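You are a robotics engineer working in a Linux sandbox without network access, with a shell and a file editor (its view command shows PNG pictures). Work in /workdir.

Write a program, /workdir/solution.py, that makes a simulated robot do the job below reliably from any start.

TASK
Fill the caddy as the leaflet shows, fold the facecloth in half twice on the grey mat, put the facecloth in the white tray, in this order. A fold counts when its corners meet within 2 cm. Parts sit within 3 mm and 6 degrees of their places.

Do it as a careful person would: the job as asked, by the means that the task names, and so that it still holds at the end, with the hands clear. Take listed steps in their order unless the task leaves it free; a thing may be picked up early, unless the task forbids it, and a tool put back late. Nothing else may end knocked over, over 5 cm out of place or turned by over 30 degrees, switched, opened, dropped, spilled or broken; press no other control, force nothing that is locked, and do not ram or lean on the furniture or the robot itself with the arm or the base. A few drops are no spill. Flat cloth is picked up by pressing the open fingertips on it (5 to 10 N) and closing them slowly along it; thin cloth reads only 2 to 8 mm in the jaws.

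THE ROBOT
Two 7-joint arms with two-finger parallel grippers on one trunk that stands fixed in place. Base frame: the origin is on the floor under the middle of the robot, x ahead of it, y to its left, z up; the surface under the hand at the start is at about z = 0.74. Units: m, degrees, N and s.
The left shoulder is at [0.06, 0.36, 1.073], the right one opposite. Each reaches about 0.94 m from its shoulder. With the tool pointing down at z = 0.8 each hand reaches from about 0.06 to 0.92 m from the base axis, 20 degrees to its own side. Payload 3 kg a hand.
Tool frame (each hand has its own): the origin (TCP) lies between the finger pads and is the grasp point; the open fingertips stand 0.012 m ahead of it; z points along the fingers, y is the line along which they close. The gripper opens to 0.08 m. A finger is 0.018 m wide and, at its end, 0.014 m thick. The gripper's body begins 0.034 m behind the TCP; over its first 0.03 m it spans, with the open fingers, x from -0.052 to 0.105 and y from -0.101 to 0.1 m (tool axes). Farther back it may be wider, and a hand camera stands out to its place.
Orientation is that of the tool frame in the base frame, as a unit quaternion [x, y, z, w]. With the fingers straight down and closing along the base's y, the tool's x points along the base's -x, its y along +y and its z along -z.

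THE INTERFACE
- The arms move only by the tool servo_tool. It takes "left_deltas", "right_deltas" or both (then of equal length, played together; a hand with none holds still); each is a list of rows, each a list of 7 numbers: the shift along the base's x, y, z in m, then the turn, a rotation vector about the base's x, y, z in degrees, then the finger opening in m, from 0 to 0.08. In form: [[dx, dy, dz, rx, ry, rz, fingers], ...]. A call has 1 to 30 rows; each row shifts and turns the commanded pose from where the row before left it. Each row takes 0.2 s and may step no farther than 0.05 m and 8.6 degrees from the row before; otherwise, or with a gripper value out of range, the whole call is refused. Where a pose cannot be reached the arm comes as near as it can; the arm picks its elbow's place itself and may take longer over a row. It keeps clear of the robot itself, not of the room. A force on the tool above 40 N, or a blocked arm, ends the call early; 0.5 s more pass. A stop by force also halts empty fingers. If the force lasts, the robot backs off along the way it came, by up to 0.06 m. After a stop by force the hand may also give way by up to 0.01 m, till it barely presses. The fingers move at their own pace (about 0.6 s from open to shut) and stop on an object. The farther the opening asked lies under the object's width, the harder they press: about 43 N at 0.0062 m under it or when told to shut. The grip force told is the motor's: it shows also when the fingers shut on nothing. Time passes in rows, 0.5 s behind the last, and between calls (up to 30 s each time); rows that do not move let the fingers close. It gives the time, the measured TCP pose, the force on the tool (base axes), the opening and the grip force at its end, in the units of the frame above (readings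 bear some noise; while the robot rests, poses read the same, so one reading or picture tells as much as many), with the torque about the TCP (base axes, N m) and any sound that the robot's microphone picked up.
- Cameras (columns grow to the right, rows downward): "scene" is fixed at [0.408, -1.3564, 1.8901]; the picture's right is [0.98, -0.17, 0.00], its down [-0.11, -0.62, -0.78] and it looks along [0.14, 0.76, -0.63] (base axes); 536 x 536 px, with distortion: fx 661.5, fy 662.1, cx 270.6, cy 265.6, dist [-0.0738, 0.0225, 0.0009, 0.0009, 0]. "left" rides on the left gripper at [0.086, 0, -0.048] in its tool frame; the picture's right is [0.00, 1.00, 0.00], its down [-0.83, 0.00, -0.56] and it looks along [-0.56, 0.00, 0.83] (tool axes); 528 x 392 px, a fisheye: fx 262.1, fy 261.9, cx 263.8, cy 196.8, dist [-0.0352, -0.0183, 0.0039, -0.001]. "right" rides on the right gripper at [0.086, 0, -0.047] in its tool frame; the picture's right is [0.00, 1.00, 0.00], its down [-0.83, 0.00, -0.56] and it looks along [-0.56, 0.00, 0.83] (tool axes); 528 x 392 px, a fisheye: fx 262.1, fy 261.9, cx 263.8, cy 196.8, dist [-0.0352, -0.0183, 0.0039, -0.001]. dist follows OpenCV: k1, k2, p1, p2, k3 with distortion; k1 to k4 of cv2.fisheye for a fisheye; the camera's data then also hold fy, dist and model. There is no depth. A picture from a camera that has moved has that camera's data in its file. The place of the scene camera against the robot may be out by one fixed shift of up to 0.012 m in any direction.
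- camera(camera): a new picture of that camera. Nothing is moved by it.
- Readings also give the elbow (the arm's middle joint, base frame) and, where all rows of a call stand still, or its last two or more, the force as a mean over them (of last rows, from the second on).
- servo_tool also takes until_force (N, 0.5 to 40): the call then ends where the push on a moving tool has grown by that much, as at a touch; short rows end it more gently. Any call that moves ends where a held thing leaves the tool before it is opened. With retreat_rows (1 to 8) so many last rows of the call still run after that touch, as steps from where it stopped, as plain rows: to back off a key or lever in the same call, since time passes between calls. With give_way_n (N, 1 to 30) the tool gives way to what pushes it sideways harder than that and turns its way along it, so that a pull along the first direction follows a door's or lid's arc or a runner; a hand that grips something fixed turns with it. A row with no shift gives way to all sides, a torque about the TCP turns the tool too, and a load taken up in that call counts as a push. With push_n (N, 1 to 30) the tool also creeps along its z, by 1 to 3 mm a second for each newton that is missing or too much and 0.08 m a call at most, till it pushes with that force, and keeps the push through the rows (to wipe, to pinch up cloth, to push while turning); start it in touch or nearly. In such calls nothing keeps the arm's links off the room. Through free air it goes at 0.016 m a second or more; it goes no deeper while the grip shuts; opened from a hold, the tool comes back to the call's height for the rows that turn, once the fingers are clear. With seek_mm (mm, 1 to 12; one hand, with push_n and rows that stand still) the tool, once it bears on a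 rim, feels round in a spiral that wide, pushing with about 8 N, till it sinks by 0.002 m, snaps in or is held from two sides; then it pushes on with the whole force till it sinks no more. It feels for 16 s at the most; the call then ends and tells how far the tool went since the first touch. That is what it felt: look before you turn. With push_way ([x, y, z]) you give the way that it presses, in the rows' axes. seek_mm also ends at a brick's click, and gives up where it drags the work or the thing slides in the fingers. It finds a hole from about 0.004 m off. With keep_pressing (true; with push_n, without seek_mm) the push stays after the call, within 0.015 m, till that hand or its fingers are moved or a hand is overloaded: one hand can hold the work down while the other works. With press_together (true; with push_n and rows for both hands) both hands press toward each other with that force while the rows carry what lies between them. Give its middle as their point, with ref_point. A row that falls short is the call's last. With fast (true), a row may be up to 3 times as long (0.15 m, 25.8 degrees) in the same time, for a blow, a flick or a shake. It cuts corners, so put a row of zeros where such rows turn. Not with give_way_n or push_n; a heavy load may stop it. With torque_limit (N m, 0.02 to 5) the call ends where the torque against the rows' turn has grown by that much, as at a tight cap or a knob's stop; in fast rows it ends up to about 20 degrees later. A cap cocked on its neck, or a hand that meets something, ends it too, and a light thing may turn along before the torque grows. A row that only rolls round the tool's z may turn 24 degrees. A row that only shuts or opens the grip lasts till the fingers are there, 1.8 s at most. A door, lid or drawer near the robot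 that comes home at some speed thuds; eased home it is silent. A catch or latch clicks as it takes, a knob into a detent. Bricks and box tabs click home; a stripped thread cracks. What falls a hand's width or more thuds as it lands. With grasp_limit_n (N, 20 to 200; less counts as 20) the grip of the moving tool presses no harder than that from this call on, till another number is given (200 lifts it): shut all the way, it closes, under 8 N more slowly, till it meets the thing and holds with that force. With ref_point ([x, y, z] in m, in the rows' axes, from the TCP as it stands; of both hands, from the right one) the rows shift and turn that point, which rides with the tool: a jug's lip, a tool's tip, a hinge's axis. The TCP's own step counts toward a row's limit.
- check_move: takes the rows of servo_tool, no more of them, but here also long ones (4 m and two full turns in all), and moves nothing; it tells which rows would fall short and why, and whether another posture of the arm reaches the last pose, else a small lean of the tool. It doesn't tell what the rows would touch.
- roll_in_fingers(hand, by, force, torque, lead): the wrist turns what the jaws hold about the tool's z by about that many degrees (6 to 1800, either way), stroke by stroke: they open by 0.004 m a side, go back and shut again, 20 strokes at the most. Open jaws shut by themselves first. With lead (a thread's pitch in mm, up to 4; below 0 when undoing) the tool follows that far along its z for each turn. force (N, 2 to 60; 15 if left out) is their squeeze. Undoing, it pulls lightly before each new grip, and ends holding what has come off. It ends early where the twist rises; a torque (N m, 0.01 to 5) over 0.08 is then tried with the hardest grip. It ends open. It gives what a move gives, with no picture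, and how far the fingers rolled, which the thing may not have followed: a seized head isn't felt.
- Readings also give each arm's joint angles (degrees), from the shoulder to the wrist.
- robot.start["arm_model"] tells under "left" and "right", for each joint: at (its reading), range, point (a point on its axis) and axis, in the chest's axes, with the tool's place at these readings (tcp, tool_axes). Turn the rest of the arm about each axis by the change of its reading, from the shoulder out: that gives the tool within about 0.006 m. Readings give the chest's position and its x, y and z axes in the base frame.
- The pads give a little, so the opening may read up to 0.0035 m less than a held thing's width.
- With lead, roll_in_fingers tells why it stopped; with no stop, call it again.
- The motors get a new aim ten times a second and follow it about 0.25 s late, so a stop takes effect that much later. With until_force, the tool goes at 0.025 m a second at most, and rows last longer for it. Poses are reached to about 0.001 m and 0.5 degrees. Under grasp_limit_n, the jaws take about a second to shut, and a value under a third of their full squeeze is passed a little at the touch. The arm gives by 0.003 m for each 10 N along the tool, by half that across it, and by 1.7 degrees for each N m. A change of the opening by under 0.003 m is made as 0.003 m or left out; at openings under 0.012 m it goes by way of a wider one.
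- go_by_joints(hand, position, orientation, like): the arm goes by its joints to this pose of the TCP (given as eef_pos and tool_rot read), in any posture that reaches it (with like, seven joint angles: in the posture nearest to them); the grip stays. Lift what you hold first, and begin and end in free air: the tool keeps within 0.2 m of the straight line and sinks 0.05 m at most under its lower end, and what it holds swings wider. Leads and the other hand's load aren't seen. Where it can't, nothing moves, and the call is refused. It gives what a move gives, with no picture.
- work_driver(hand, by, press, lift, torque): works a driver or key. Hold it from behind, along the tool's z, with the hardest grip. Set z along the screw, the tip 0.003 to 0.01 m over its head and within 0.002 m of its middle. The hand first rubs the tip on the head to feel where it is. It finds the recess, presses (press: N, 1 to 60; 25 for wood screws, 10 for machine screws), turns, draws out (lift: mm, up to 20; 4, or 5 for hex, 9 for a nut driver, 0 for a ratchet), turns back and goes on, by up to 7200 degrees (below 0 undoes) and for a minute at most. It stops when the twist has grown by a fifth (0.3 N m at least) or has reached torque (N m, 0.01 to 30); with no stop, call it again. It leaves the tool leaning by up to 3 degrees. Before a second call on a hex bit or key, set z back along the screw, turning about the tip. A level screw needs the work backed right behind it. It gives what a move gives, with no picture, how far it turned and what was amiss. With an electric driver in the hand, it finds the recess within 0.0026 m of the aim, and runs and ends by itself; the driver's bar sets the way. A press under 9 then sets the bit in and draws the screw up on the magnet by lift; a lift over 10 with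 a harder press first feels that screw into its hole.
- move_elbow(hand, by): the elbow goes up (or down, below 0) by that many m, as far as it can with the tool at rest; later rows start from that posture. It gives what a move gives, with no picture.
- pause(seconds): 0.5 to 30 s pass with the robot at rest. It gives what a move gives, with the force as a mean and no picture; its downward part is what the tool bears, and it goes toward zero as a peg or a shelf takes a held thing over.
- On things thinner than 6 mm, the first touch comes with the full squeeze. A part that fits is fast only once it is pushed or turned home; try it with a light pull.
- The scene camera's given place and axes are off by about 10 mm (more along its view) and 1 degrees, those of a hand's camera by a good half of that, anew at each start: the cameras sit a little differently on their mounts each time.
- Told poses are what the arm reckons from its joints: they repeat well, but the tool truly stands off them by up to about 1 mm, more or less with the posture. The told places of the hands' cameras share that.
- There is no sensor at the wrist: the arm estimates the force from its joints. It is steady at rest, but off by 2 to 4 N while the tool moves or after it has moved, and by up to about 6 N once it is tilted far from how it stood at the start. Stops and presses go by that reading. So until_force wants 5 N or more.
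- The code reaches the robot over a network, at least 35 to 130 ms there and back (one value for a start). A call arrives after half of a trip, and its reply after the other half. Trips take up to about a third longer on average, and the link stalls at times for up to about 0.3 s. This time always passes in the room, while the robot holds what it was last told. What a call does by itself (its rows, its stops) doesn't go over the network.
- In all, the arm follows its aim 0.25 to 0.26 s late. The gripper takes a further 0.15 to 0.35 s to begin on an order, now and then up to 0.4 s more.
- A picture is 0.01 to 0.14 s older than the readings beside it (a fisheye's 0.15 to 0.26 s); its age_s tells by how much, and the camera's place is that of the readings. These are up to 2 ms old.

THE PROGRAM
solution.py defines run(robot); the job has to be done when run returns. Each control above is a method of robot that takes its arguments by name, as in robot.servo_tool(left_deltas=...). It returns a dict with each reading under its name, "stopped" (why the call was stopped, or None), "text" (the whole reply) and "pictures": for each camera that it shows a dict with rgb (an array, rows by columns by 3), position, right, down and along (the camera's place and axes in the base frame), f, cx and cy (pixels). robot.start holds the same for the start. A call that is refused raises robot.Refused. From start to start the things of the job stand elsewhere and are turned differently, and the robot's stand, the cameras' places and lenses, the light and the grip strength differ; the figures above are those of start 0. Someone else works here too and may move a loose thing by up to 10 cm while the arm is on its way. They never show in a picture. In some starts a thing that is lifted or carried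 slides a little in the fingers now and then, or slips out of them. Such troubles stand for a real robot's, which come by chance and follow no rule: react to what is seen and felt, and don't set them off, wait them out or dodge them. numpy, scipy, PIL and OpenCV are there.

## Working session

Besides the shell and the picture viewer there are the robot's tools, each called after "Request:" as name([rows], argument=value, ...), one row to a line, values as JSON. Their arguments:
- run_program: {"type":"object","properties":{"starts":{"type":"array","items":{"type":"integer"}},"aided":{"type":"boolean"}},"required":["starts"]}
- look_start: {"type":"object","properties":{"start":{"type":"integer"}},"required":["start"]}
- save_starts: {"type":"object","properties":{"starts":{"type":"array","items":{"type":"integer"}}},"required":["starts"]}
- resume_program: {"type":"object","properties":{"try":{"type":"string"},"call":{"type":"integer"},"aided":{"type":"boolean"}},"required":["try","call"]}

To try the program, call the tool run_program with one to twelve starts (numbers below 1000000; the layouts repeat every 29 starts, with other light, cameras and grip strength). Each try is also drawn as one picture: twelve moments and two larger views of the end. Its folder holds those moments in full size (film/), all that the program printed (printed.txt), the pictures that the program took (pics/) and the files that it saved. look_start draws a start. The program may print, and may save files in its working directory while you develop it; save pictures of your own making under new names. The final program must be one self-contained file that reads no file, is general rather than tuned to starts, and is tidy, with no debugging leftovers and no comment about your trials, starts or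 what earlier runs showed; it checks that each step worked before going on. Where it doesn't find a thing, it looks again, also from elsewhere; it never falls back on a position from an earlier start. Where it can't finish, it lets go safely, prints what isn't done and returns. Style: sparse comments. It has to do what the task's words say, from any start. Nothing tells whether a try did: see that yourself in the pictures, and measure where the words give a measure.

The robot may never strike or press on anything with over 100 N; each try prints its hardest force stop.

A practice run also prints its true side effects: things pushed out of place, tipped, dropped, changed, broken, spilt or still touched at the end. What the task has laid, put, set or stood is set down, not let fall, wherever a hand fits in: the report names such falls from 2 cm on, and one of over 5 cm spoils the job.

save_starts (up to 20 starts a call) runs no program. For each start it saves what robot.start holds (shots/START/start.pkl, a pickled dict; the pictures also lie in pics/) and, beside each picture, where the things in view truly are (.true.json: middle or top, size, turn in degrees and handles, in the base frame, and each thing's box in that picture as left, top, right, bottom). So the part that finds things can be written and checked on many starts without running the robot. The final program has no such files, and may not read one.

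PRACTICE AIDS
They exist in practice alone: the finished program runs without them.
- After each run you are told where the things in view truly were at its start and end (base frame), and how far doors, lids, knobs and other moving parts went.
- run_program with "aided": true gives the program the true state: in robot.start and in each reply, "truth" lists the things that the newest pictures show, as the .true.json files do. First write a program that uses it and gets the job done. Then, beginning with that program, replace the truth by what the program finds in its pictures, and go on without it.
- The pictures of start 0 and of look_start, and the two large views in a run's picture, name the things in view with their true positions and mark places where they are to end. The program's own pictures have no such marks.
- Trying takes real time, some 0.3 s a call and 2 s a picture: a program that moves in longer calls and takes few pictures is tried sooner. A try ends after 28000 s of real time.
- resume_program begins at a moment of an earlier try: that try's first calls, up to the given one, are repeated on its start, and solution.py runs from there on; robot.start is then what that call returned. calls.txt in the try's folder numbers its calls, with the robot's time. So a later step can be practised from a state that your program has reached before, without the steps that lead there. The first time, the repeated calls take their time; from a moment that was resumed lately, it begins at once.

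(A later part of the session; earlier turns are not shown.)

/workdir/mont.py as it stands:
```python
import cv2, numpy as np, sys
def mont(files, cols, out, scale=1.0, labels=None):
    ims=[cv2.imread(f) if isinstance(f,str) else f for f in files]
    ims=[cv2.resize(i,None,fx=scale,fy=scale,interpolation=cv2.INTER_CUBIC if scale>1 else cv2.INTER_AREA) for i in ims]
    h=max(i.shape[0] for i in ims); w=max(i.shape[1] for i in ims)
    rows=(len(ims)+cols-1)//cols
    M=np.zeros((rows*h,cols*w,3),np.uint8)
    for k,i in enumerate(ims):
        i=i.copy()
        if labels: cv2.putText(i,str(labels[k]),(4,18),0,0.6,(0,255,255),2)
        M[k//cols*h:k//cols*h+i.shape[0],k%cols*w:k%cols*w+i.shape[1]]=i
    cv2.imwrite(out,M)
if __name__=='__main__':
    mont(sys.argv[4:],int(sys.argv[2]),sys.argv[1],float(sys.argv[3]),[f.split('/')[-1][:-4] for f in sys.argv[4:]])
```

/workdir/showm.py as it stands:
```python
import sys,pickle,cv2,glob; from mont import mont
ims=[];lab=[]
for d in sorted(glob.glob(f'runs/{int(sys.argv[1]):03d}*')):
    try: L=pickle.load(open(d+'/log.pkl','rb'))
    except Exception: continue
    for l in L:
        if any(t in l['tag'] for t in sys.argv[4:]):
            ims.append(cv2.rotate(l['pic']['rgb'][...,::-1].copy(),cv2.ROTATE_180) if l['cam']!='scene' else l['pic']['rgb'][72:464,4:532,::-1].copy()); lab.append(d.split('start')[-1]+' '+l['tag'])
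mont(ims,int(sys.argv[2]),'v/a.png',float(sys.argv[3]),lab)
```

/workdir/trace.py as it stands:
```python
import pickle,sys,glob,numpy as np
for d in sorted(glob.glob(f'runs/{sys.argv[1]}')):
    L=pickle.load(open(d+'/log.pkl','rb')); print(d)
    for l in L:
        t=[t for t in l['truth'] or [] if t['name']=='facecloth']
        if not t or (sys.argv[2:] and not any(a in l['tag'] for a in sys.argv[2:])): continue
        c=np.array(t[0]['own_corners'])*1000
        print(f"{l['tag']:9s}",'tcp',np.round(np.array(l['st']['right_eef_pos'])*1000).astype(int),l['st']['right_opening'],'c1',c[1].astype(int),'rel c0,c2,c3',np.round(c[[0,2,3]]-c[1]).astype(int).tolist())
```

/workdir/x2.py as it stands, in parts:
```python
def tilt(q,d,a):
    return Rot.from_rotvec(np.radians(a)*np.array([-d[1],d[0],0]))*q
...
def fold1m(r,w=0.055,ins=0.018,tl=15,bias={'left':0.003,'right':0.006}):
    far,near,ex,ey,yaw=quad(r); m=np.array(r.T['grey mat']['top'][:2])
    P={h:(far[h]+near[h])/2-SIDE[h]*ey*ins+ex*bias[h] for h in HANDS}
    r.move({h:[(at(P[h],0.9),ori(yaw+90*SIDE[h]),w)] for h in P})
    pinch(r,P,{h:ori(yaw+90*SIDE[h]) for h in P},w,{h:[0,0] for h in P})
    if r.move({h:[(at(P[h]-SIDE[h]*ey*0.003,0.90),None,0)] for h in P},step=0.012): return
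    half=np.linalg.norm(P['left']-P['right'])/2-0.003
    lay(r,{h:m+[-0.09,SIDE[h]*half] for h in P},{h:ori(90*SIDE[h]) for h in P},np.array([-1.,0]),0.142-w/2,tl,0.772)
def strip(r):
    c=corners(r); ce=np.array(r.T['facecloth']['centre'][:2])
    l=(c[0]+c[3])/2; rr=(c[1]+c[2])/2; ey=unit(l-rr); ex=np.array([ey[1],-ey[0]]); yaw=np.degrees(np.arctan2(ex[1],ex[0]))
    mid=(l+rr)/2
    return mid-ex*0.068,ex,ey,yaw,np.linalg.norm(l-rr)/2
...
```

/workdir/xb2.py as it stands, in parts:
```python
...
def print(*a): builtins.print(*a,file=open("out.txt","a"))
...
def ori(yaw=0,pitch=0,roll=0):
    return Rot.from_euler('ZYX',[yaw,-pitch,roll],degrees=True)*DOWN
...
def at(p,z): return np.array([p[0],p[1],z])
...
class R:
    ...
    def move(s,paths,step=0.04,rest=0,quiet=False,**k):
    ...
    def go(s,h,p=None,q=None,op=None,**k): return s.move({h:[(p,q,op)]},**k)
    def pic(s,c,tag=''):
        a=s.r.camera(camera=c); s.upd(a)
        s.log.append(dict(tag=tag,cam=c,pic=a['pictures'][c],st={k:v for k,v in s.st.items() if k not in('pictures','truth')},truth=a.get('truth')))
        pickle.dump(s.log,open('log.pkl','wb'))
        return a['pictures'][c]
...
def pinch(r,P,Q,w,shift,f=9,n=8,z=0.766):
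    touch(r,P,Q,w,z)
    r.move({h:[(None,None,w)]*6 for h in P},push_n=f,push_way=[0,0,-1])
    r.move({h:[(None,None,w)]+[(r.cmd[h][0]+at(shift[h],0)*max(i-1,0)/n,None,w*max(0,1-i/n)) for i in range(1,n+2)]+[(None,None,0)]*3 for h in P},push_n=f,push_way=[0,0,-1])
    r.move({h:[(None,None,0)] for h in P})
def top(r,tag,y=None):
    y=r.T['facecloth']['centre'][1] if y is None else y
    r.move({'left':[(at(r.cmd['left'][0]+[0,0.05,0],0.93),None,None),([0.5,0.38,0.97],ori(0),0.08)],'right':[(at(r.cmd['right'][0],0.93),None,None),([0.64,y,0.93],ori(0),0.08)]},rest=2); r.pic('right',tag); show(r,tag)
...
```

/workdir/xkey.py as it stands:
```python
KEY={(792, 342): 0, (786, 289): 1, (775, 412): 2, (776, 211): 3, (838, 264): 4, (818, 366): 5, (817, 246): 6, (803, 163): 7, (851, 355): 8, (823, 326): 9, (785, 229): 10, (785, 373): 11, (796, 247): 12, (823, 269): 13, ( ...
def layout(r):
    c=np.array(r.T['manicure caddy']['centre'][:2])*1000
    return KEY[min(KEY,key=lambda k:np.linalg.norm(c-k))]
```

```bash
cd /workdir; python3 trace.py '023*' | cut -c1-150; grep -h "ell" runs/023*/out.txt | tr '\n' ' '; python3 showm.py 23 6 0.5 2down 2open top2 
```

```text
runs/023_start0
top1      tcp [640 -87 930] 0.0799 c1 [ 723 -205  744] rel c0,c2,c3 [[-4, 299, -1], [8, -5, 6], [5, 295, 4]]
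2pinched  tcp [672  58 759] 0.0079 c1 [ 725 -188  743] rel c0,c2,c3 [[-3, 259, 1], [8, -6, 6], [-8, 277, 0]]
2down     tcp [ 678 -114  780] 0.0079 c1 [ 725 -188  743] rel c0,c2,c3 [[0, 82, 31], [7, -6, 6], [1, 102, 24]]
2open     tcp [ 680 -145  783] 0.0799 c1 [ 725 -188  744] rel c0,c2,c3 [[12, 64, 34], [8, -6, 5], [20, 63, 46]]
top2      tcp [ 640 -112  929] 0.0799 c1 [ 725 -188  743] rel c0,c2,c3 [[7, 19, 18], [8, -6, 6], [11, -13, 11]]
runs/023_start1
top1      tcp [640 -85 930] 0.0799 c1 [ 717 -208  744] rel c0,c2,c3 [[2, 301, -1], [15, -3, 4], [9, 298, 5]]
2pinched  tcp [671  57 759] 0.009 c1 [ 720 -191  744] rel c0,c2,c3 [[0, 269, -1], [14, -3, 4], [-3, 279, 2]]
2down     tcp [ 676 -119  779] 0.0087 c1 [ 720 -191  744] rel c0,c2,c3 [[8, 88, 21], [14, -3, 4], [4, 100, 22]]
2open     tcp [ 677 -150  783] 0.0797 c1 [ 720 -191  744] rel c0,c2,c3 [[15, 80, 26], [14, -3, 4], [18, 83, 33]]
top2      tcp [ 639 -114  930] 0.0797 c1 [ 720 -191  744] rel c0,c2,c3 [[16, 79, 27], [14, -3, 4], [19, 82, 34]]
runs/023_start2
top1      tcp [640 -26 929] 0.0801 c1 [ 718 -157  744] rel c0,c2,c3 [[1, 301, -1], [13, -4, 4], [8, 297, 5]]
2pinched  tcp [671 108 759] 0.009 c1 [ 721 -141  744] rel c0,c2,c3 [[-6, 274, -1], [13, -3, 4], [-5, 284, 2]]
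2down     tcp [676 -70 780] 0.009 c1 [ 721 -141  744] rel c0,c2,c3 [[2, 93, 20], [13, -3, 4], [3, 102, 23]]
2open     tcp [ 677 -100  783] 0.0801 c1 [ 721 -141  744] rel c0,c2,c3 [[9, 10, 27], [13, -3, 4], [8, -10, 30]]
top2      tcp [639 -72 929] 0.0801 c1 [ 721 -141  743] rel c0,c2,c3 [[10, 8, 18], [13, -3, 4], [12, -14, 11]]
runs/023_start22
top1      tcp [640 -61 930] 0.0799 c1 [ 723 -207  744] rel c0,c2,c3 [[0, 301, -1], [8, -3, 5], [2, 298, 6]]
2pinched  tcp [678  60 759] 0.0065 c1 [ 728 -190  744] rel c0,c2,c3 [[-5, 275, -1], [9, -3, 5], [-7, 276, 4]]
2down     tcp [ 683 -119  778] 0.0043 c1 [ 728 -190  744] rel c0,c2,c3 [[37, 185, -1], [9, -3, 5], [-11, 105, 16]]
2open     tcp [ 684 -150  784] 0.0799 c1 [ 728 -188  744] rel c0,c2,c3 [[38, 182, -1], [9, -3, 5], [1, 96, 27]]
top2      tcp [640 -89 929] 0.0799 c1 [ 728 -188  744] rel c0,c2,c3 [[38, 182, -1], [9, -3, 5], [0, 99, 17]]
runs/023_start24
top1      tcp [ 640 -131  929] 0.0798 c1 [ 724 -256  744] rel c0,c2,c3 [[-3, 301, -1], [8, -4, 5], [1, 297, 5]]
2pinched  tcp [677   9 758] 0.0042 c1 [ 729 -239  744] rel c0,c2,c3 [[-9, 275, -1], [9, -3, 5], [-9, 275, 5]]
2down     tcp [ 683 -167  779] 0.0042 c1 [ 729 -239  744] rel c0,c2,c3 [[51, 203, -1], [9, -3, 5], [-18, 106, 25]]
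2open     tcp [ 686 -198  784] 0.0801 c1 [ 729 -239  744] rel c0,c2,c3 [[51, 203, -1], [9, -3, 5], [8, 67, 39]]
top2      tcp [ 640 -143  930] 0.0801 c1 [ 729 -239  744] rel c0,c2,c3 [[51, 203, -1], [9, -3, 5], [3, 63, 42]]
runs/023_start25
top1      tcp [ 640 -118  930] 0.08 c1 [ 719 -257  743] rel c0,c2,c3 [[-1, 301, 0], [12, -4, 2], [7, 296, 4]]
2pinched  tcp [671   8 760] 0.0084 c1 [ 722 -241  743] rel c0,c2,c3 [[-1, 260, 0], [13, -3, 3], [1, 268, 5]]
2down     tcp [ 677 -169  776] 0.008 c1 [ 722 -241  744] rel c0,c2,c3 [[6, 84, 14], [13, -3, 2], [5, 91, 21]]
top2      tcp [ 640 -165  930] 0.08 c1 [ 722 -241  744] rel c0,c2,c3 [[15, 75, 22], [13, -3, 2], [22, 75, 29]]
ell 54 ell 52 ell 51 ell 51 ell 52 ell 52 
```

View /workdir/v/a.png

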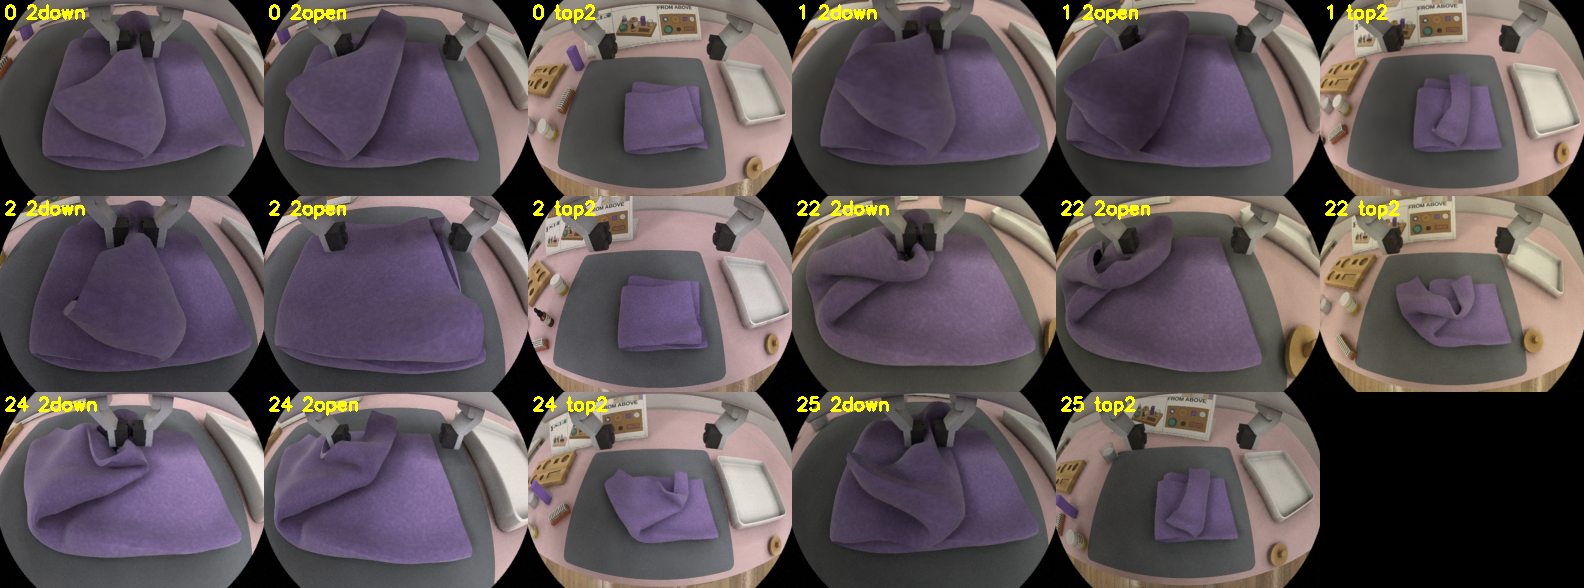

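```bash
cd /workdir; for s in 0 2 22; do python3 trace.py "015_start$s" 2 | cut -c1-150; done; python3 - <<'E'
import pickle,cv2
from mont import mont
ims=[];lab=[]
for s in (0,2,22):
    for l in pickle.load(open(f'runs/015_start{s}/log.pkl','rb')):
        if l['tag'] in('2pinched','2hang','2down','top2'):
            im=cv2.rotate(l['pic']['rgb'][...,::-1].copy(),cv2.ROTATE_180)
            if l['tag']=='top2': im=cv2.resize(im[110:306,132:396],None,fx=2,fy=2,interpolation=cv2.INTER_CUBIC)
            ims.append(cv2.convertScaleAbs(im,alpha=1.4)); lab.append(f"{s} {l['tag']}")
mont(ims,4,'v/a.png',0.75,lab)
E
```

```text
runs/015_start0
2pinched  tcp [629 -49 762] 0.0086 c1 [ 713 -200  744] rel c0,c2,c3 [[-3, 288, -1], [2, -1, 6], [0, 284, 5]]
2hang     tcp [635  28 908] 0.0076 c1 [682 -20 743] rel c0,c2,c3 [[24, 49, 7], [15, 5, 1], [23, 62, 18]]
2down     tcp [ 635 -150  779] 0.0076 c1 [682 -26 742] rel c0,c2,c3 [[26, 11, 5], [11, 5, 1], [32, 10, 13]]
top2      tcp [640 -97 930] 0.0796 c1 [686 -19 742] rel c0,c2,c3 [[30, 10, 3], [12, 5, 1], [36, 8, 12]]
runs/015_start2
2pinched  tcp [657   4 759] 0.0087 c1 [ 720 -140  744] rel c0,c2,c3 [[-1, 270, -1], [9, -4, 5], [3, 265, 5]]
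2hang     tcp [664 104 912] 0.0084 c1 [718 101 743] rel c0,c2,c3 [[1, 16, 22], [23, -16, 11], [-4, 26, 33]]
2down     tcp [665 -99 777] 0.0078 c1 [717  47 743] rel c0,c2,c3 [[2, -9, 11], [27, -23, 0], [-1, -17, 19]]
top2      tcp [639 -40 930] 0.0801 c1 [717  47 743] rel c0,c2,c3 [[2, -9, 11], [27, -23, 0], [0, -17, 19]]
runs/015_start22
2pinched  tcp [690 -48 760] 0.0116 c1 [ 732 -179  744] rel c0,c2,c3 [[4, 244, -1], [8, -4, 5], [8, 239, 5]]
2hang     tcp [694  28 907] 0.0105 c1 [748  18 767] rel c0,c2,c3 [[7, 12, 17], [20, -13, 13], [-13, 21, 16]]
2down     tcp [ 695 -151  777] 0.0105 c1 [748 -32 745] rel c0,c2,c3 [[9, -11, 9], [22, -23, -1], [-9, -6, 18]]
top2      tcp [641 -99 931] 0.0799 c1 [748 -32 745] rel c0,c2,c3 [[10, -11, 9], [22, -23, -1], [-9, -6, 18]]
```

View /workdir/v/a.png

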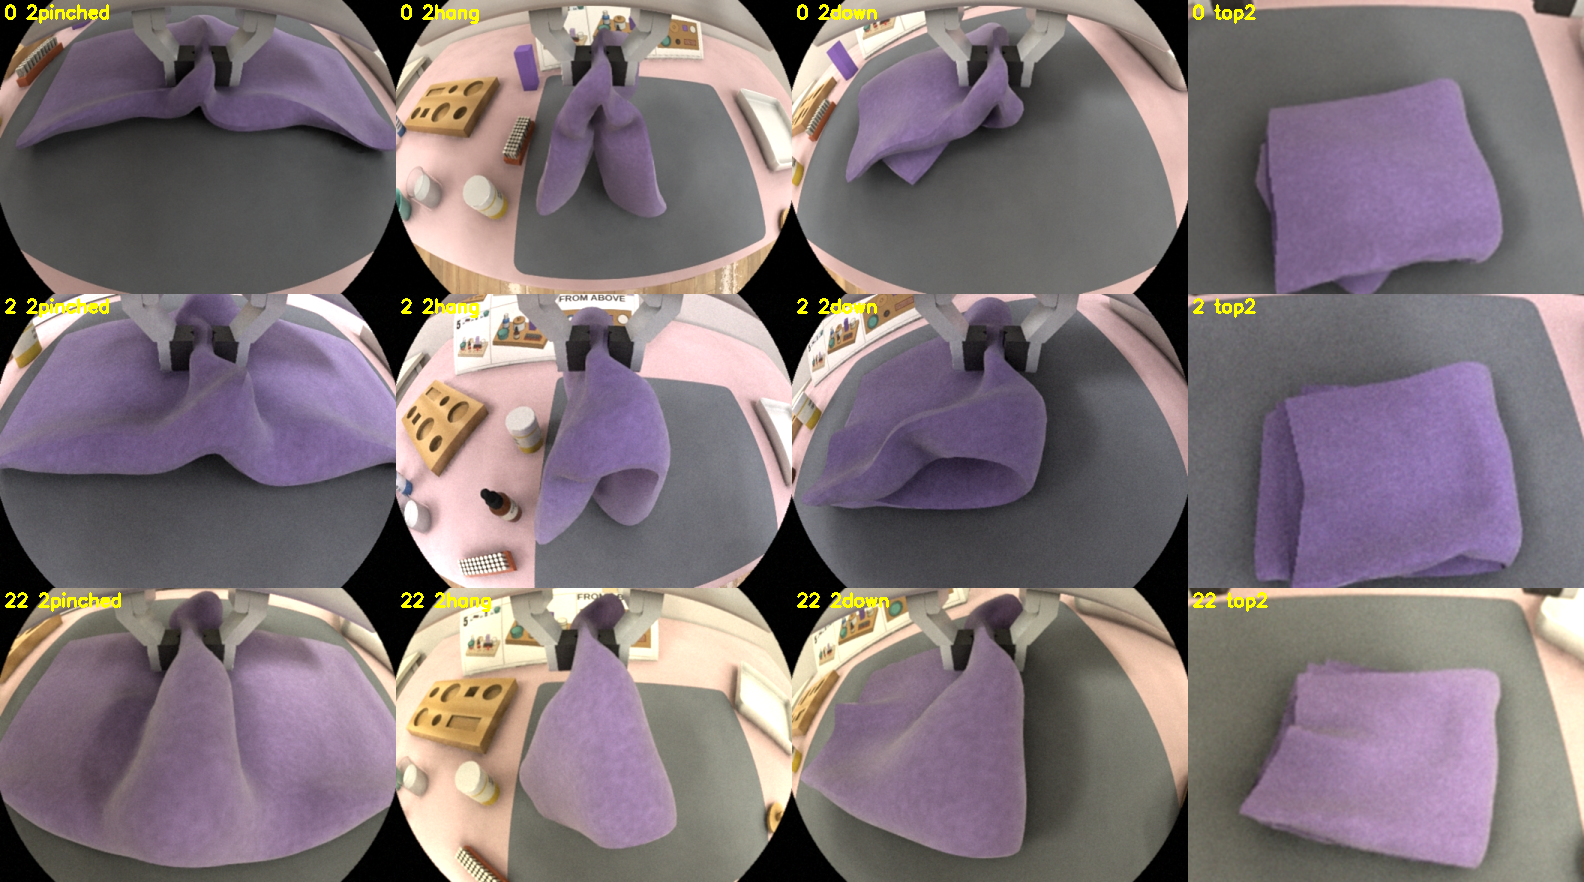

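```bash
cd /workdir; cat > x6.py <<'E'
def hang5(r,w,dx,dy,extra=0.0,k=1.1,L=0.185,tl=15,f=9,zend=0.779):
    m=np.array(r.T['grey mat']['top'][:2]); ce,ex,ey,yaw,half=strip(r); h='right'; d=np.array([0,-1.])
    P={h:ce+ex*dx+ey*dy}
    pinch(r,P,{h:ori(yaw)},w,{h:[0,0]},f=f,z=0.772); r.pic(h,'2pinched')
    if r.move({h:[(at(P[h],0.96),None,0)]},step=0.012): return
    END=m+[-0.03+dx,-0.08]; ss=np.linspace(L+0.02,zend-0.752,10)
    def way(s,e=extra): return at(END-d*((min(s,L-0.025)-ss[-1])*k+e),0.752+s),tilt(ori(0),d,tl*np.clip((L-s)/(L-ss[-1]),0,1)),0
    r.move({h:[way(ss[0])]},step=0.015,rest=4); r.pic(h,'2hang')
    r.move({h:[way(s) for s in ss[1:4]]},step=0.012); r.pic(h,'2mid')
    r.move({h:[way(s) for s in ss[4:]]+[way(ss[-1],0)]},step=0.012,rest=2); r.pic(h,'2down')
    r.go(h,op=0.04,rest=2); r.go(h,r.cmd[h][0]+at(d*0.02,0.06),step=0.015); top(r,'top2')
E
cat > x5.py <<'E'
def run(robot):
    r=R(robot)
    V={0:(.06,-.03,.003),1:(.06,-.045,.003),2:(.05,-.04,.003),22:(.07,-.04,.003),24:(.06,-.03,.01,.03),25:(.06,-.055,.003,.02)}[layout(r)]
    print('VAR',V)
    fold1m(r); top(r,'top1')
    hang5(r,*V)
E
cat xb2.py xkey.py x2.py x4.py x6.py x5.py > solution.py
```

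```text
(no output)
```

Request:
run_program(starts=[0,1,2,22,24,25], aided=true)

```text
start 0: the program ran to its end; ended at 67 s after 30 calls; force stops 0; side effects: none; picture: runs/024_start0/film.png
truly, at the start (base frame, m): manicure caddy middle [0.792, 0.342, 0.752], turned 83.0 degrees; hand mist bottle middle [0.736, 0.498, 0.783], turned 88.0 degrees; cotton pad jar middle [0.603, 0.276, 0.765], turned -163.0 degrees; buffer block middle [0.83, 0.144, 0.782], turned -1.0 degrees; hand balm tub middle [0.605, 0.152, 0.766], turned -49.0 degrees; finger bowl middle [0.561, 0.355, 0.757], turned -81.0 degrees; cuticle oil dropper middle [0.676, 0.507, 0.775], turned 61.0 degrees; scrubbing brush middle [0.7, 0.133, 0.752], turned 173.0 degrees; wooden jar lid middle [0.529, -0.31, 0.753], turned 125.0 degrees; facecloth middle [0.693, -0.086, 0.743], its own corners [[0.53, 0.054, 0.743], [0.563, -0.246, 0.743], [0.845, -0.221, 0.743], [0.813, 0.078, 0.744]], 100% lying open; grey mat top [0.695, -0.06, 0.74], turned -90.0 degrees; tray top [0.736, -0.393, 0.744], turned -90.0 degrees; white tray middle [0.736, -0.393, 0.755], turned -90.0 degrees
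truly, at the end (base frame, m): manicure caddy middle [0.792, 0.342, 0.752], turned 83.0 degrees; hand mist bottle middle [0.736, 0.498, 0.783], turned 88.0 degrees; cotton pad jar middle [0.603, 0.276, 0.765], turned -163.0 degrees; buffer block middle [0.83, 0.144, 0.782], turned -1.0 degrees; hand balm tub middle [0.605, 0.152, 0.766], turned -49.0 degrees; finger bowl middle [0.561, 0.355, 0.757], turned -81.0 degrees; cuticle oil dropper middle [0.676, 0.507, 0.775], turned 61.0 degrees; scrubbing brush middle [0.7, 0.133, 0.752], turned 173.0 degrees; wooden jar lid middle [0.529, -0.31, 0.753], turned 125.0 degrees; facecloth middle [0.656, -0.081, 0.754], its own corners [[0.678, 0.016, 0.743], [0.711, -0.003, 0.743], [0.73, -0.022, 0.743], [0.683, 0.018, 0.748]], 29% lying open; grey mat top [0.695, -0.06, 0.74], turned -90.0 degrees; tray top [0.736, -0.393, 0.744], turned -90.0 degrees; white tray middle [0.736, -0.393, 0.755], turned -90.0 degrees; manicure leaflet middle [1.023, -0.044, 0.873], turned -76.0 degrees

start 1: the program ran to its end; ended at 62 s after 30 calls; force stops 0; side effects: none; picture: runs/024_start1/film.png
truly, at the start (base frame, m): manicure caddy middle [0.786, 0.289, 0.752], turned -92.0 degrees; hand mist bottle middle [0.78, 0.509, 0.783], turned 40.0 degrees; cotton pad jar middle [0.666, 0.262, 0.765], turned -81.0 degrees; buffer block middle [0.603, 0.486, 0.782], turned 55.0 degrees; hand balm tub middle [0.664, 0.162, 0.766], turned -11.0 degrees; finger bowl middle [0.611, 0.36, 0.757], turned -122.0 degrees; cuticle oil dropper middle [0.556, 0.249, 0.775], turned -162.0 degrees; scrubbing brush middle [0.592, 0.165, 0.752], turned 128.0 degrees; wooden jar lid middle [0.55, -0.371, 0.753],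 turned 26.0 degrees; facecloth middle [0.721, -0.085, 0.743], its own corners [[0.601, 0.093, 0.743], [0.553, -0.205, 0.743], [0.832, -0.256, 0.743], [0.88, 0.041, 0.744]], 100% lying open; grey mat top [0.695, -0.06, 0.74], turned -90.0 degrees; tray top [0.704, -0.372, 0.744], turned -90.0 degrees; white tray middle [0.704, -0.372, 0.755], turned -90.0 degrees
truly, at the end (base frame, m): manicure caddy middle [0.786, 0.289, 0.752], turned -92.0 degrees; hand mist bottle middle [0.78, 0.509, 0.783], turned 40.0 degrees; cotton pad jar middle [0.666, 0.262, 0.765], turned -81.0 degrees; buffer block middle [0.603, 0.486, 0.782], turned 55.0 degrees; hand balm tub middle [0.664, 0.162, 0.766], turned -11.0 degrees; finger bowl middle [0.611, 0.36, 0.757], turned -122.0 degrees; cuticle oil dropper middle [0.556, 0.249, 0.775], turned -162.0 degrees; scrubbing brush middle [0.592, 0.165, 0.752], turned 128.0 degrees; wooden jar lid middle [0.55, -0.371, 0.753], turned 26.0 degrees; facecloth middle [0.647, -0.081, 0.754], its own corners [[0.677, 0.016, 0.751], [0.681, -0.01, 0.743], [0.692, -0.013, 0.743], [0.69, 0.012, 0.758]], 29% lying open; grey mat top [0.695, -0.06, 0.74], turned -90.0 degrees; tray top [0.704, -0.372, 0.744], turned -90.0 degrees; white tray middle [0.704, -0.372, 0.755], turned -90.0 degrees; manicure leaflet middle [1.003, 0.054, 0.873], turned -84.0 degrees

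start 2: the program ran to its end; ended at 62 s after 30 calls; force stops 0; side effects: none; picture: runs/024_start2/film.png
truly, at the start (base frame, m): manicure caddy middle [0.775, 0.412, 0.752], turned 62.0 degrees; hand mist bottle middle [0.627, 0.426, 0.783], turned 10.0 degrees; cotton pad jar middle [0.586, 0.359, 0.765], turned -5.0 degrees; buffer block middle [0.601, 0.509, 0.782], turned 55.0 degrees; hand balm tub middle [0.724, 0.191, 0.766], turned -52.0 degrees; finger bowl middle [0.562, 0.438, 0.757], turned -94.0 degrees; cuticle oil dropper middle [0.627, 0.201, 0.775], turned 122.0 degrees; scrubbing brush middle [0.555, 0.226, 0.752], turned -67.0 degrees; wooden jar lid middle [0.563, -0.333, 0.753], turned -173.0 degrees; facecloth middle [0.698, -0.026, 0.743], its own corners [[0.56, 0.138, 0.743], [0.544, -0.163, 0.743], [0.827, -0.184, 0.743], [0.843, 0.117, 0.744]], 100% lying open; grey mat top [0.695, -0.01, 0.74], turned -90.0 degrees; tray top [0.72, -0.344, 0.744], turned -88.0 degrees; white tray middle [0.72, -0.344, 0.755], turned -88.0 degrees
truly, at the end (base frame, m): manicure caddy middle [0.775, 0.412, 0.752], turned 62.0 degrees; hand mist bottle middle [0.627, 0.426, 0.783], turned 10.0 degrees; cotton pad jar middle [0.586, 0.359, 0.765], turned -5.0 degrees; buffer block middle [0.601, 0.509, 0.782], turned 55.0 degrees; hand balm tub middle [0.724, 0.191, 0.766], turned -52.0 degrees; finger bowl middle [0.562, 0.438, 0.757], turned -94.0 degrees; cuticle oil dropper middle [0.627, 0.201, 0.775], turned 122.0 degrees; scrubbing brush middle [0.555, 0.226, 0.752], turned -67.0 degrees; wooden jar lid middle [0.563, -0.333, 0.753], turned -173.0 degrees; facecloth middle [0.655, -0.032, 0.755], its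 own corners [[0.689, 0.061, 0.743], [0.701, 0.045, 0.743], [0.717, 0.031, 0.743], [0.701, 0.061, 0.748]], 28% lying open; grey mat top [0.695, -0.01, 0.74], turned -90.0 degrees; tray top [0.72, -0.344, 0.744], turned -88.0 degrees; white tray middle [0.72, -0.344, 0.755], turned -88.0 degrees

start 22: the program ran to its end; ended at 64 s after 30 calls; force stops 0; side effects: none; picture: runs/024_start22/film.png
truly, at the start (base frame, m): manicure caddy middle [0.803, 0.282, 0.752], turned -98.0 degrees; hand mist bottle middle [0.568, 0.454, 0.783], turned 142.0 degrees; cotton pad jar middle [0.655, 0.304, 0.765], turned -156.0 degrees; buffer block middle [0.655, 0.514, 0.782], turned -157.0 degrees; hand balm tub middle [0.666, 0.158, 0.766], turned -46.0 degrees; finger bowl middle [0.646, 0.396, 0.757], turned 168.0 degrees; cuticle oil dropper middle [0.577, 0.355, 0.775], turned -82.0 degrees; scrubbing brush middle [0.562, 0.15, 0.752], turned 62.0 degrees; wooden jar lid middle [0.593, -0.258, 0.753], turned 34.0 degrees; facecloth middle [0.671, -0.061, 0.743], its own corners [[0.518, 0.089, 0.743], [0.531, -0.212, 0.743], [0.815, -0.205, 0.743], [0.801, 0.095, 0.744]], 100% lying open; grey mat top [0.695, -0.06, 0.74], turned -90.0 degrees; tray top [0.832, -0.376, 0.744], turned -127.0 degrees
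truly, at the end (base frame, m): manicure caddy middle [0.803, 0.282, 0.752], turned -98.0 degrees; hand mist bottle middle [0.568, 0.454, 0.783], turned 142.0 degrees; cotton pad jar middle [0.655, 0.304, 0.765], turned -156.0 degrees; buffer block middle [0.655, 0.514, 0.782], turned -157.0 degrees; hand balm tub middle [0.666, 0.158, 0.766], turned -46.0 degrees; finger bowl middle [0.646, 0.396, 0.757], turned 168.0 degrees; cuticle oil dropper middle [0.577, 0.355, 0.775], turned -82.0 degrees; scrubbing brush middle [0.562, 0.15, 0.752], turned 62.0 degrees; wooden jar lid middle [0.593, -0.258, 0.753], turned 34.0 degrees; facecloth middle [0.639, -0.083, 0.754], its own corners [[0.65, 0.022, 0.743], [0.658, -0.014, 0.742], [0.671, -0.016, 0.743], [0.667, 0.019, 0.747]], 29% lying open; grey mat top [0.695, -0.06, 0.74], turned -90.0 degrees; tray top [0.832, -0.376, 0.744], turned -127.0 degrees; white tray middle [0.832, -0.376, 0.755], turned -127.0 degrees; manicure leaflet middle [1.018, 0.112, 0.873], turned -87.0 degrees

start 24: the program ran to its end; ended at 69 s after 30 calls; force stops 0; side effects: none; picture: runs/024_start24/film.png
truly, at the start (base frame, m): manicure caddy middle [0.789, 0.262, 0.752], turned -85.0 degrees; hand mist bottle middle [0.596, 0.359, 0.783], turned -112.0 degrees; cotton pad jar middle [0.663, 0.27, 0.765], turned -13.0 degrees; buffer block middle [0.675, 0.187, 0.782], turned -11.0 degrees; hand balm tub middle [0.564, 0.215, 0.766], turned -46.0 degrees; finger bowl middle [0.746, 0.45, 0.757], turned -36.0 degrees; cuticle oil dropper middle [0.542, 0.35, 0.775], turned -130.0 degrees; scrubbing brush middle [0.635, 0.107, 0.752], turned 130.0 degrees; wooden jar lid middle [0.54, -0.427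, 0.753], turned -79.0 degrees; facecloth middle [0.716, -0.131, 0.743], its own corners [[0.558, 0.013, 0.743], [0.581, -0.287, 0.743], [0.864, -0.271, 0.743], [0.841, 0.029, 0.744]], 100% lying open; grey mat top [0.695, -0.11, 0.74], turned -90.0 degrees; tray top [0.709, -0.396, 0.744], turned -90.0 degrees; white tray middle [0.709, -0.396, 0.755], turned -90.0 degrees
truly, at the end (base frame, m): manicure caddy middle [0.789, 0.262, 0.752], turned -85.0 degrees; hand mist bottle middle [0.596, 0.359, 0.783], turned -112.0 degrees; cotton pad jar middle [0.663, 0.27, 0.765], turned -13.0 degrees; buffer block middle [0.675, 0.187, 0.782], turned -11.0 degrees; hand balm tub middle [0.564, 0.215, 0.766], turned -46.0 degrees; finger bowl middle [0.746, 0.45, 0.757], turned -36.0 degrees; cuticle oil dropper middle [0.542, 0.35, 0.775], turned -130.0 degrees; scrubbing brush middle [0.635, 0.107, 0.752], turned 130.0 degrees; wooden jar lid middle [0.54, -0.427, 0.753], turned -79.0 degrees; facecloth middle [0.661, -0.135, 0.754], its own corners [[0.691, -0.047, 0.756], [0.712, -0.045, 0.743], [0.728, -0.058, 0.743], [0.7, -0.057, 0.762]], 29% lying open; grey mat top [0.695, -0.11, 0.74], turned -90.0 degrees; tray top [0.709, -0.396, 0.744], turned -90.0 degrees; white tray middle [0.709, -0.396, 0.755], turned -90.0 degrees; manicure leaflet middle [1.0, 0.115, 0.873], turned -84.0 degrees

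start 25: the program ran to its end; ended at 68 s after 30 calls; force stops 0; side effects: none; picture: runs/024_start25/film.png
truly, at the start (base frame, m): manicure caddy middle [0.776, 0.332, 0.752], turned -97.0 degrees; hand mist bottle middle [0.64, 0.391, 0.783], turned 154.0 degrees; cotton pad jar middle [0.832, 0.083, 0.765], turned 73.0 degrees; buffer block middle [0.632, 0.154, 0.782], turned 178.0 degrees; hand balm tub middle [0.56, 0.09, 0.766], turned -67.0 degrees; finger bowl middle [0.567, 0.406, 0.757], turned 118.0 degrees; cuticle oil dropper middle [0.582, 0.29, 0.775], turned 141.0 degrees; scrubbing brush middle [0.586, 0.219, 0.752], turned -179.0 degrees; wooden jar lid middle [0.539, -0.348, 0.753], turned -177.0 degrees; facecloth middle [0.675, -0.118, 0.743], its own corners [[0.522, 0.032, 0.743], [0.535, -0.269, 0.743], [0.819, -0.262, 0.743], [0.805, 0.038, 0.744]], 100% lying open; grey mat top [0.695, -0.11, 0.74], turned -90.0 degrees; tray top [0.731, -0.43, 0.744], turned -77.0 degrees; white tray middle [0.731, -0.43, 0.755], turned -77.0 degrees
truly, at the end (base frame, m): manicure caddy middle [0.776, 0.332, 0.752], turned -97.0 degrees; hand mist bottle middle [0.64, 0.391, 0.783], turned 154.0 degrees; cotton pad jar middle [0.832, 0.083, 0.765], turned 73.0 degrees; buffer block middle [0.632, 0.154, 0.782], turned 178.0 degrees; hand balm tub middle [0.56, 0.09, 0.766], turned -67.0 degrees; finger bowl middle [0.567, 0.406, 0.757], turned 118.0 degrees; cuticle oil dropper middle [0.582, 0.29, 0.775], turned 141.0 degrees; scrubbing brush middle [0.586, 0.219, 0.752], turned -179.0 degrees; wooden jar lid middle [0.539, -0.348, 0.753], turned -177.0 degrees; facecloth middle [0.646, -0.125, 0.753], its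 own corners [[0.664, -0.027, 0.744], [0.678, -0.037, 0.743], [0.69, -0.053, 0.743], [0.677, -0.023, 0.751]], 30% lying open; grey mat top [0.695, -0.11, 0.74], turned -90.0 degrees; tray top [0.731, -0.43, 0.744], turned -77.0 degrees; white tray middle [0.731, -0.43, 0.755], turned -77.0 degrees; manicure leaflet middle [1.044, -0.058, 0.873], turned -108.0 degrees
```

```bash
cd /workdir; python3 trace.py '024*' top 2pinched 2hang 2mid | cut -c1-150; python3 showm.py 24 6 0.5 2hang 2down top2 
```

```text
runs/024_start0
top1      tcp [640 -87 930] 0.0796 c1 [ 721 -207  744] rel c0,c2,c3 [[-2, 301, -1], [10, -3, 5], [5, 297, 5]]
2pinched  tcp [628 -57 759] 0.0094 c1 [ 709 -198  744] rel c0,c2,c3 [[-2, 287, -1], [10, -5, 5], [5, 284, 5]]
2hang     tcp [635   7 956] 0.0094 c1 [697  -6 791] rel c0,c2,c3 [[-26, 36, -8], [10, -19, 9], [-22, 44, 0]]
2mid      tcp [635  -9 897] 0.0094 c1 [703 -10 743] rel c0,c2,c3 [[-32, 46, 0], [11, -27, 0], [-26, 51, 4]]
top2      tcp [640 -82 929] 0.0799 c1 [711  -3 743] rel c0,c2,c3 [[-33, 19, 0], [19, -19, 0], [-28, 21, 5]]
runs/024_start1
top1      tcp [641 -86 930] 0.0799 c1 [ 722 -208  744] rel c0,c2,c3 [[0, 301, -1], [10, -4, 5], [4, 297, 5]]
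2pinched  tcp [614 -57 759] 0.0088 c1 [ 706 -202  744] rel c0,c2,c3 [[-2, 291, -1], [9, -5, 5], [3, 287, 5]]
2hang     tcp [620   6 957] 0.0085 c1 [680 -15 781] rel c0,c2,c3 [[-2, 24, -1], [8, -9, 5], [9, 35, 13]]
2mid      tcp [621 -10 898] 0.0085 c1 [682 -12 743] rel c0,c2,c3 [[0, 28, 0], [10, -6, 0], [9, 30, 3]]
top2      tcp [641 -80 930] 0.0799 c1 [681 -10 743] rel c0,c2,c3 [[-4, 26, 8], [11, -3, 0], [9, 22, 15]]
runs/024_start2
top1      tcp [640 -26 929] 0.0798 c1 [ 719 -158  744] rel c0,c2,c3 [[1, 301, -1], [12, -4, 5], [6, 297, 5]]
2pinched  tcp [617  -7 759] 0.0084 c1 [ 708 -148  744] rel c0,c2,c3 [[-3, 288, -1], [12, -5, 4], [3, 284, 5]]
2hang     tcp [624  57 956] 0.0084 c1 [700  46 794] rel c0,c2,c3 [[-14, 24, -9], [11, -17, 6], [-2, 36, 1]]
2mid      tcp [624  41 898] 0.0084 c1 [699  40 743] rel c0,c2,c3 [[-15, 35, 0], [13, -26, 0], [-4, 40, 2]]
top2      tcp [640 -33 929] 0.0801 c1 [701  45 743] rel c0,c2,c3 [[-12, 16, 0], [16, -14, 0], [0, 16, 5]]
runs/024_start22
top1      tcp [640 -61 929] 0.0799 c1 [ 720 -208  743] rel c0,c2,c3 [[0, 302, 0], [11, -5, 4], [7, 296, 4]]
2pinched  tcp [618 -57 759] 0.0105 c1 [ 696 -198  743] rel c0,c2,c3 [[-1, 287, 0], [9, -6, 4], [8, 281, 5]]
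2hang     tcp [625   7 957] 0.0103 c1 [660  -6 780] rel c0,c2,c3 [[-9, 25, -3], [10, -8, 6], [10, 33, 10]]
2mid      tcp [625 -10 898] 0.0103 c1 [658 -12 743] rel c0,c2,c3 [[-6, 37, 0], [13, -3, 0], [10, 37, 0]]
top2      tcp [640 -83 930] 0.0799 c1 [658 -14 742] rel c0,c2,c3 [[-8, 36, 1], [13, -2, 1], [9, 33, 5]]
runs/024_start24
top1      tcp [ 640 -131  930] 0.0796 c1 [ 717 -256  743] rel c0,c2,c3 [[6, 300, 0], [13, -5, 4], [9, 296, 6]]
2pinched  tcp [627 -98 760] 0.0099 c1 [ 707 -247  744] rel c0,c2,c3 [[3, 284, -1], [12, -5, 4], [7, 280, 5]]
2hang     tcp [635 -13 957] 0.0083 c1 [692 -27 780] rel c0,c2,c3 [[-10, 28, 19], [-2, -25, 5], [3, 39, 34]]
2mid      tcp [635 -29 899] 0.0083 c1 [699 -20 743] rel c0,c2,c3 [[-10, 33, 5], [-9, -28, 0], [-2, 31, 16]]
top2      tcp [ 640 -135  931] 0.0801 c1 [712 -45 743] rel c0,c2,c3 [[-21, -2, 13], [16, -13, 0], [-12, -12, 19]]
runs/024_start25
top1      tcp [ 640 -118  930] 0.08 c1 [ 724 -257  744] rel c0,c2,c3 [[-2, 301, -1], [7, -4, 5], [3, 297, 5]]
2pinched  tcp [ 605 -107  759] 0.012 c1 [ 708 -252  743] rel c0,c2,c3 [[-7, 293, 0], [7, -5, 6], [-2, 289, 6]]
2hang     tcp [610 -23 956] 0.0116 c1 [681 -32 779] rel c0,c2,c3 [[-18, 20, -6], [6, -7, 4], [-9, 35, 5]]
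2mid      tcp [610 -40 897] 0.0116 c1 [681 -29 743] rel c0,c2,c3 [[-20, 25, 0], [11, -6, 0], [-10, 33, 1]]
top2      tcp [ 640 -126  930] 0.08 c1 [678 -37 743] rel c0,c2,c3 [[-14, 10, 1], [12, -16, 0], [-1, 14, 8]]
```

View /workdir/v/a.png

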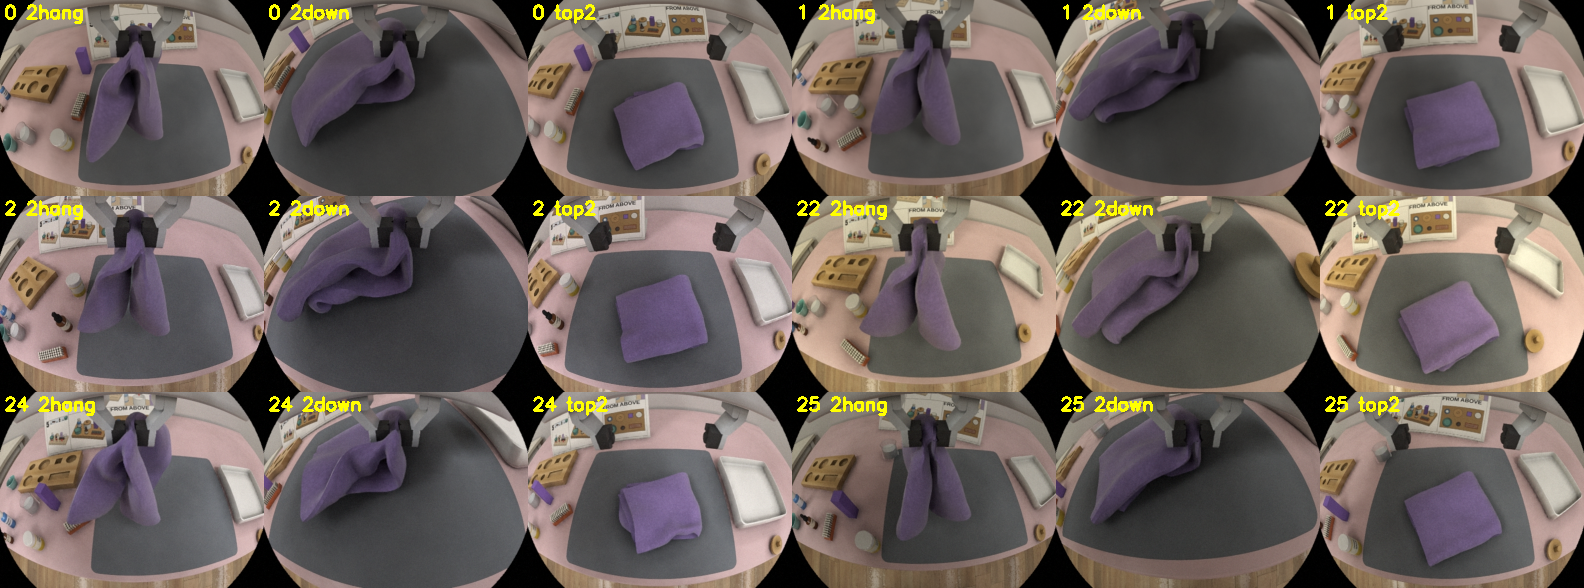

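```bash
cd /workdir; cat > x5.py <<'E'
def run(robot):
    r=R(robot); A=(.06,-.045,.017); B=(.06,-.053,.017)
    V={0:A,1:A,2:A,22:B,24:B,25:B}[layout(r)]
    print('VAR',V)
    fold1m(r,bias={'left':0.004,'right':0.008}); top(r,'top1')
    hang5(r,*V)
E
cat xb2.py xkey.py x2.py x4.py x6.py x5.py > solution.py
```

```text
(no output)
```

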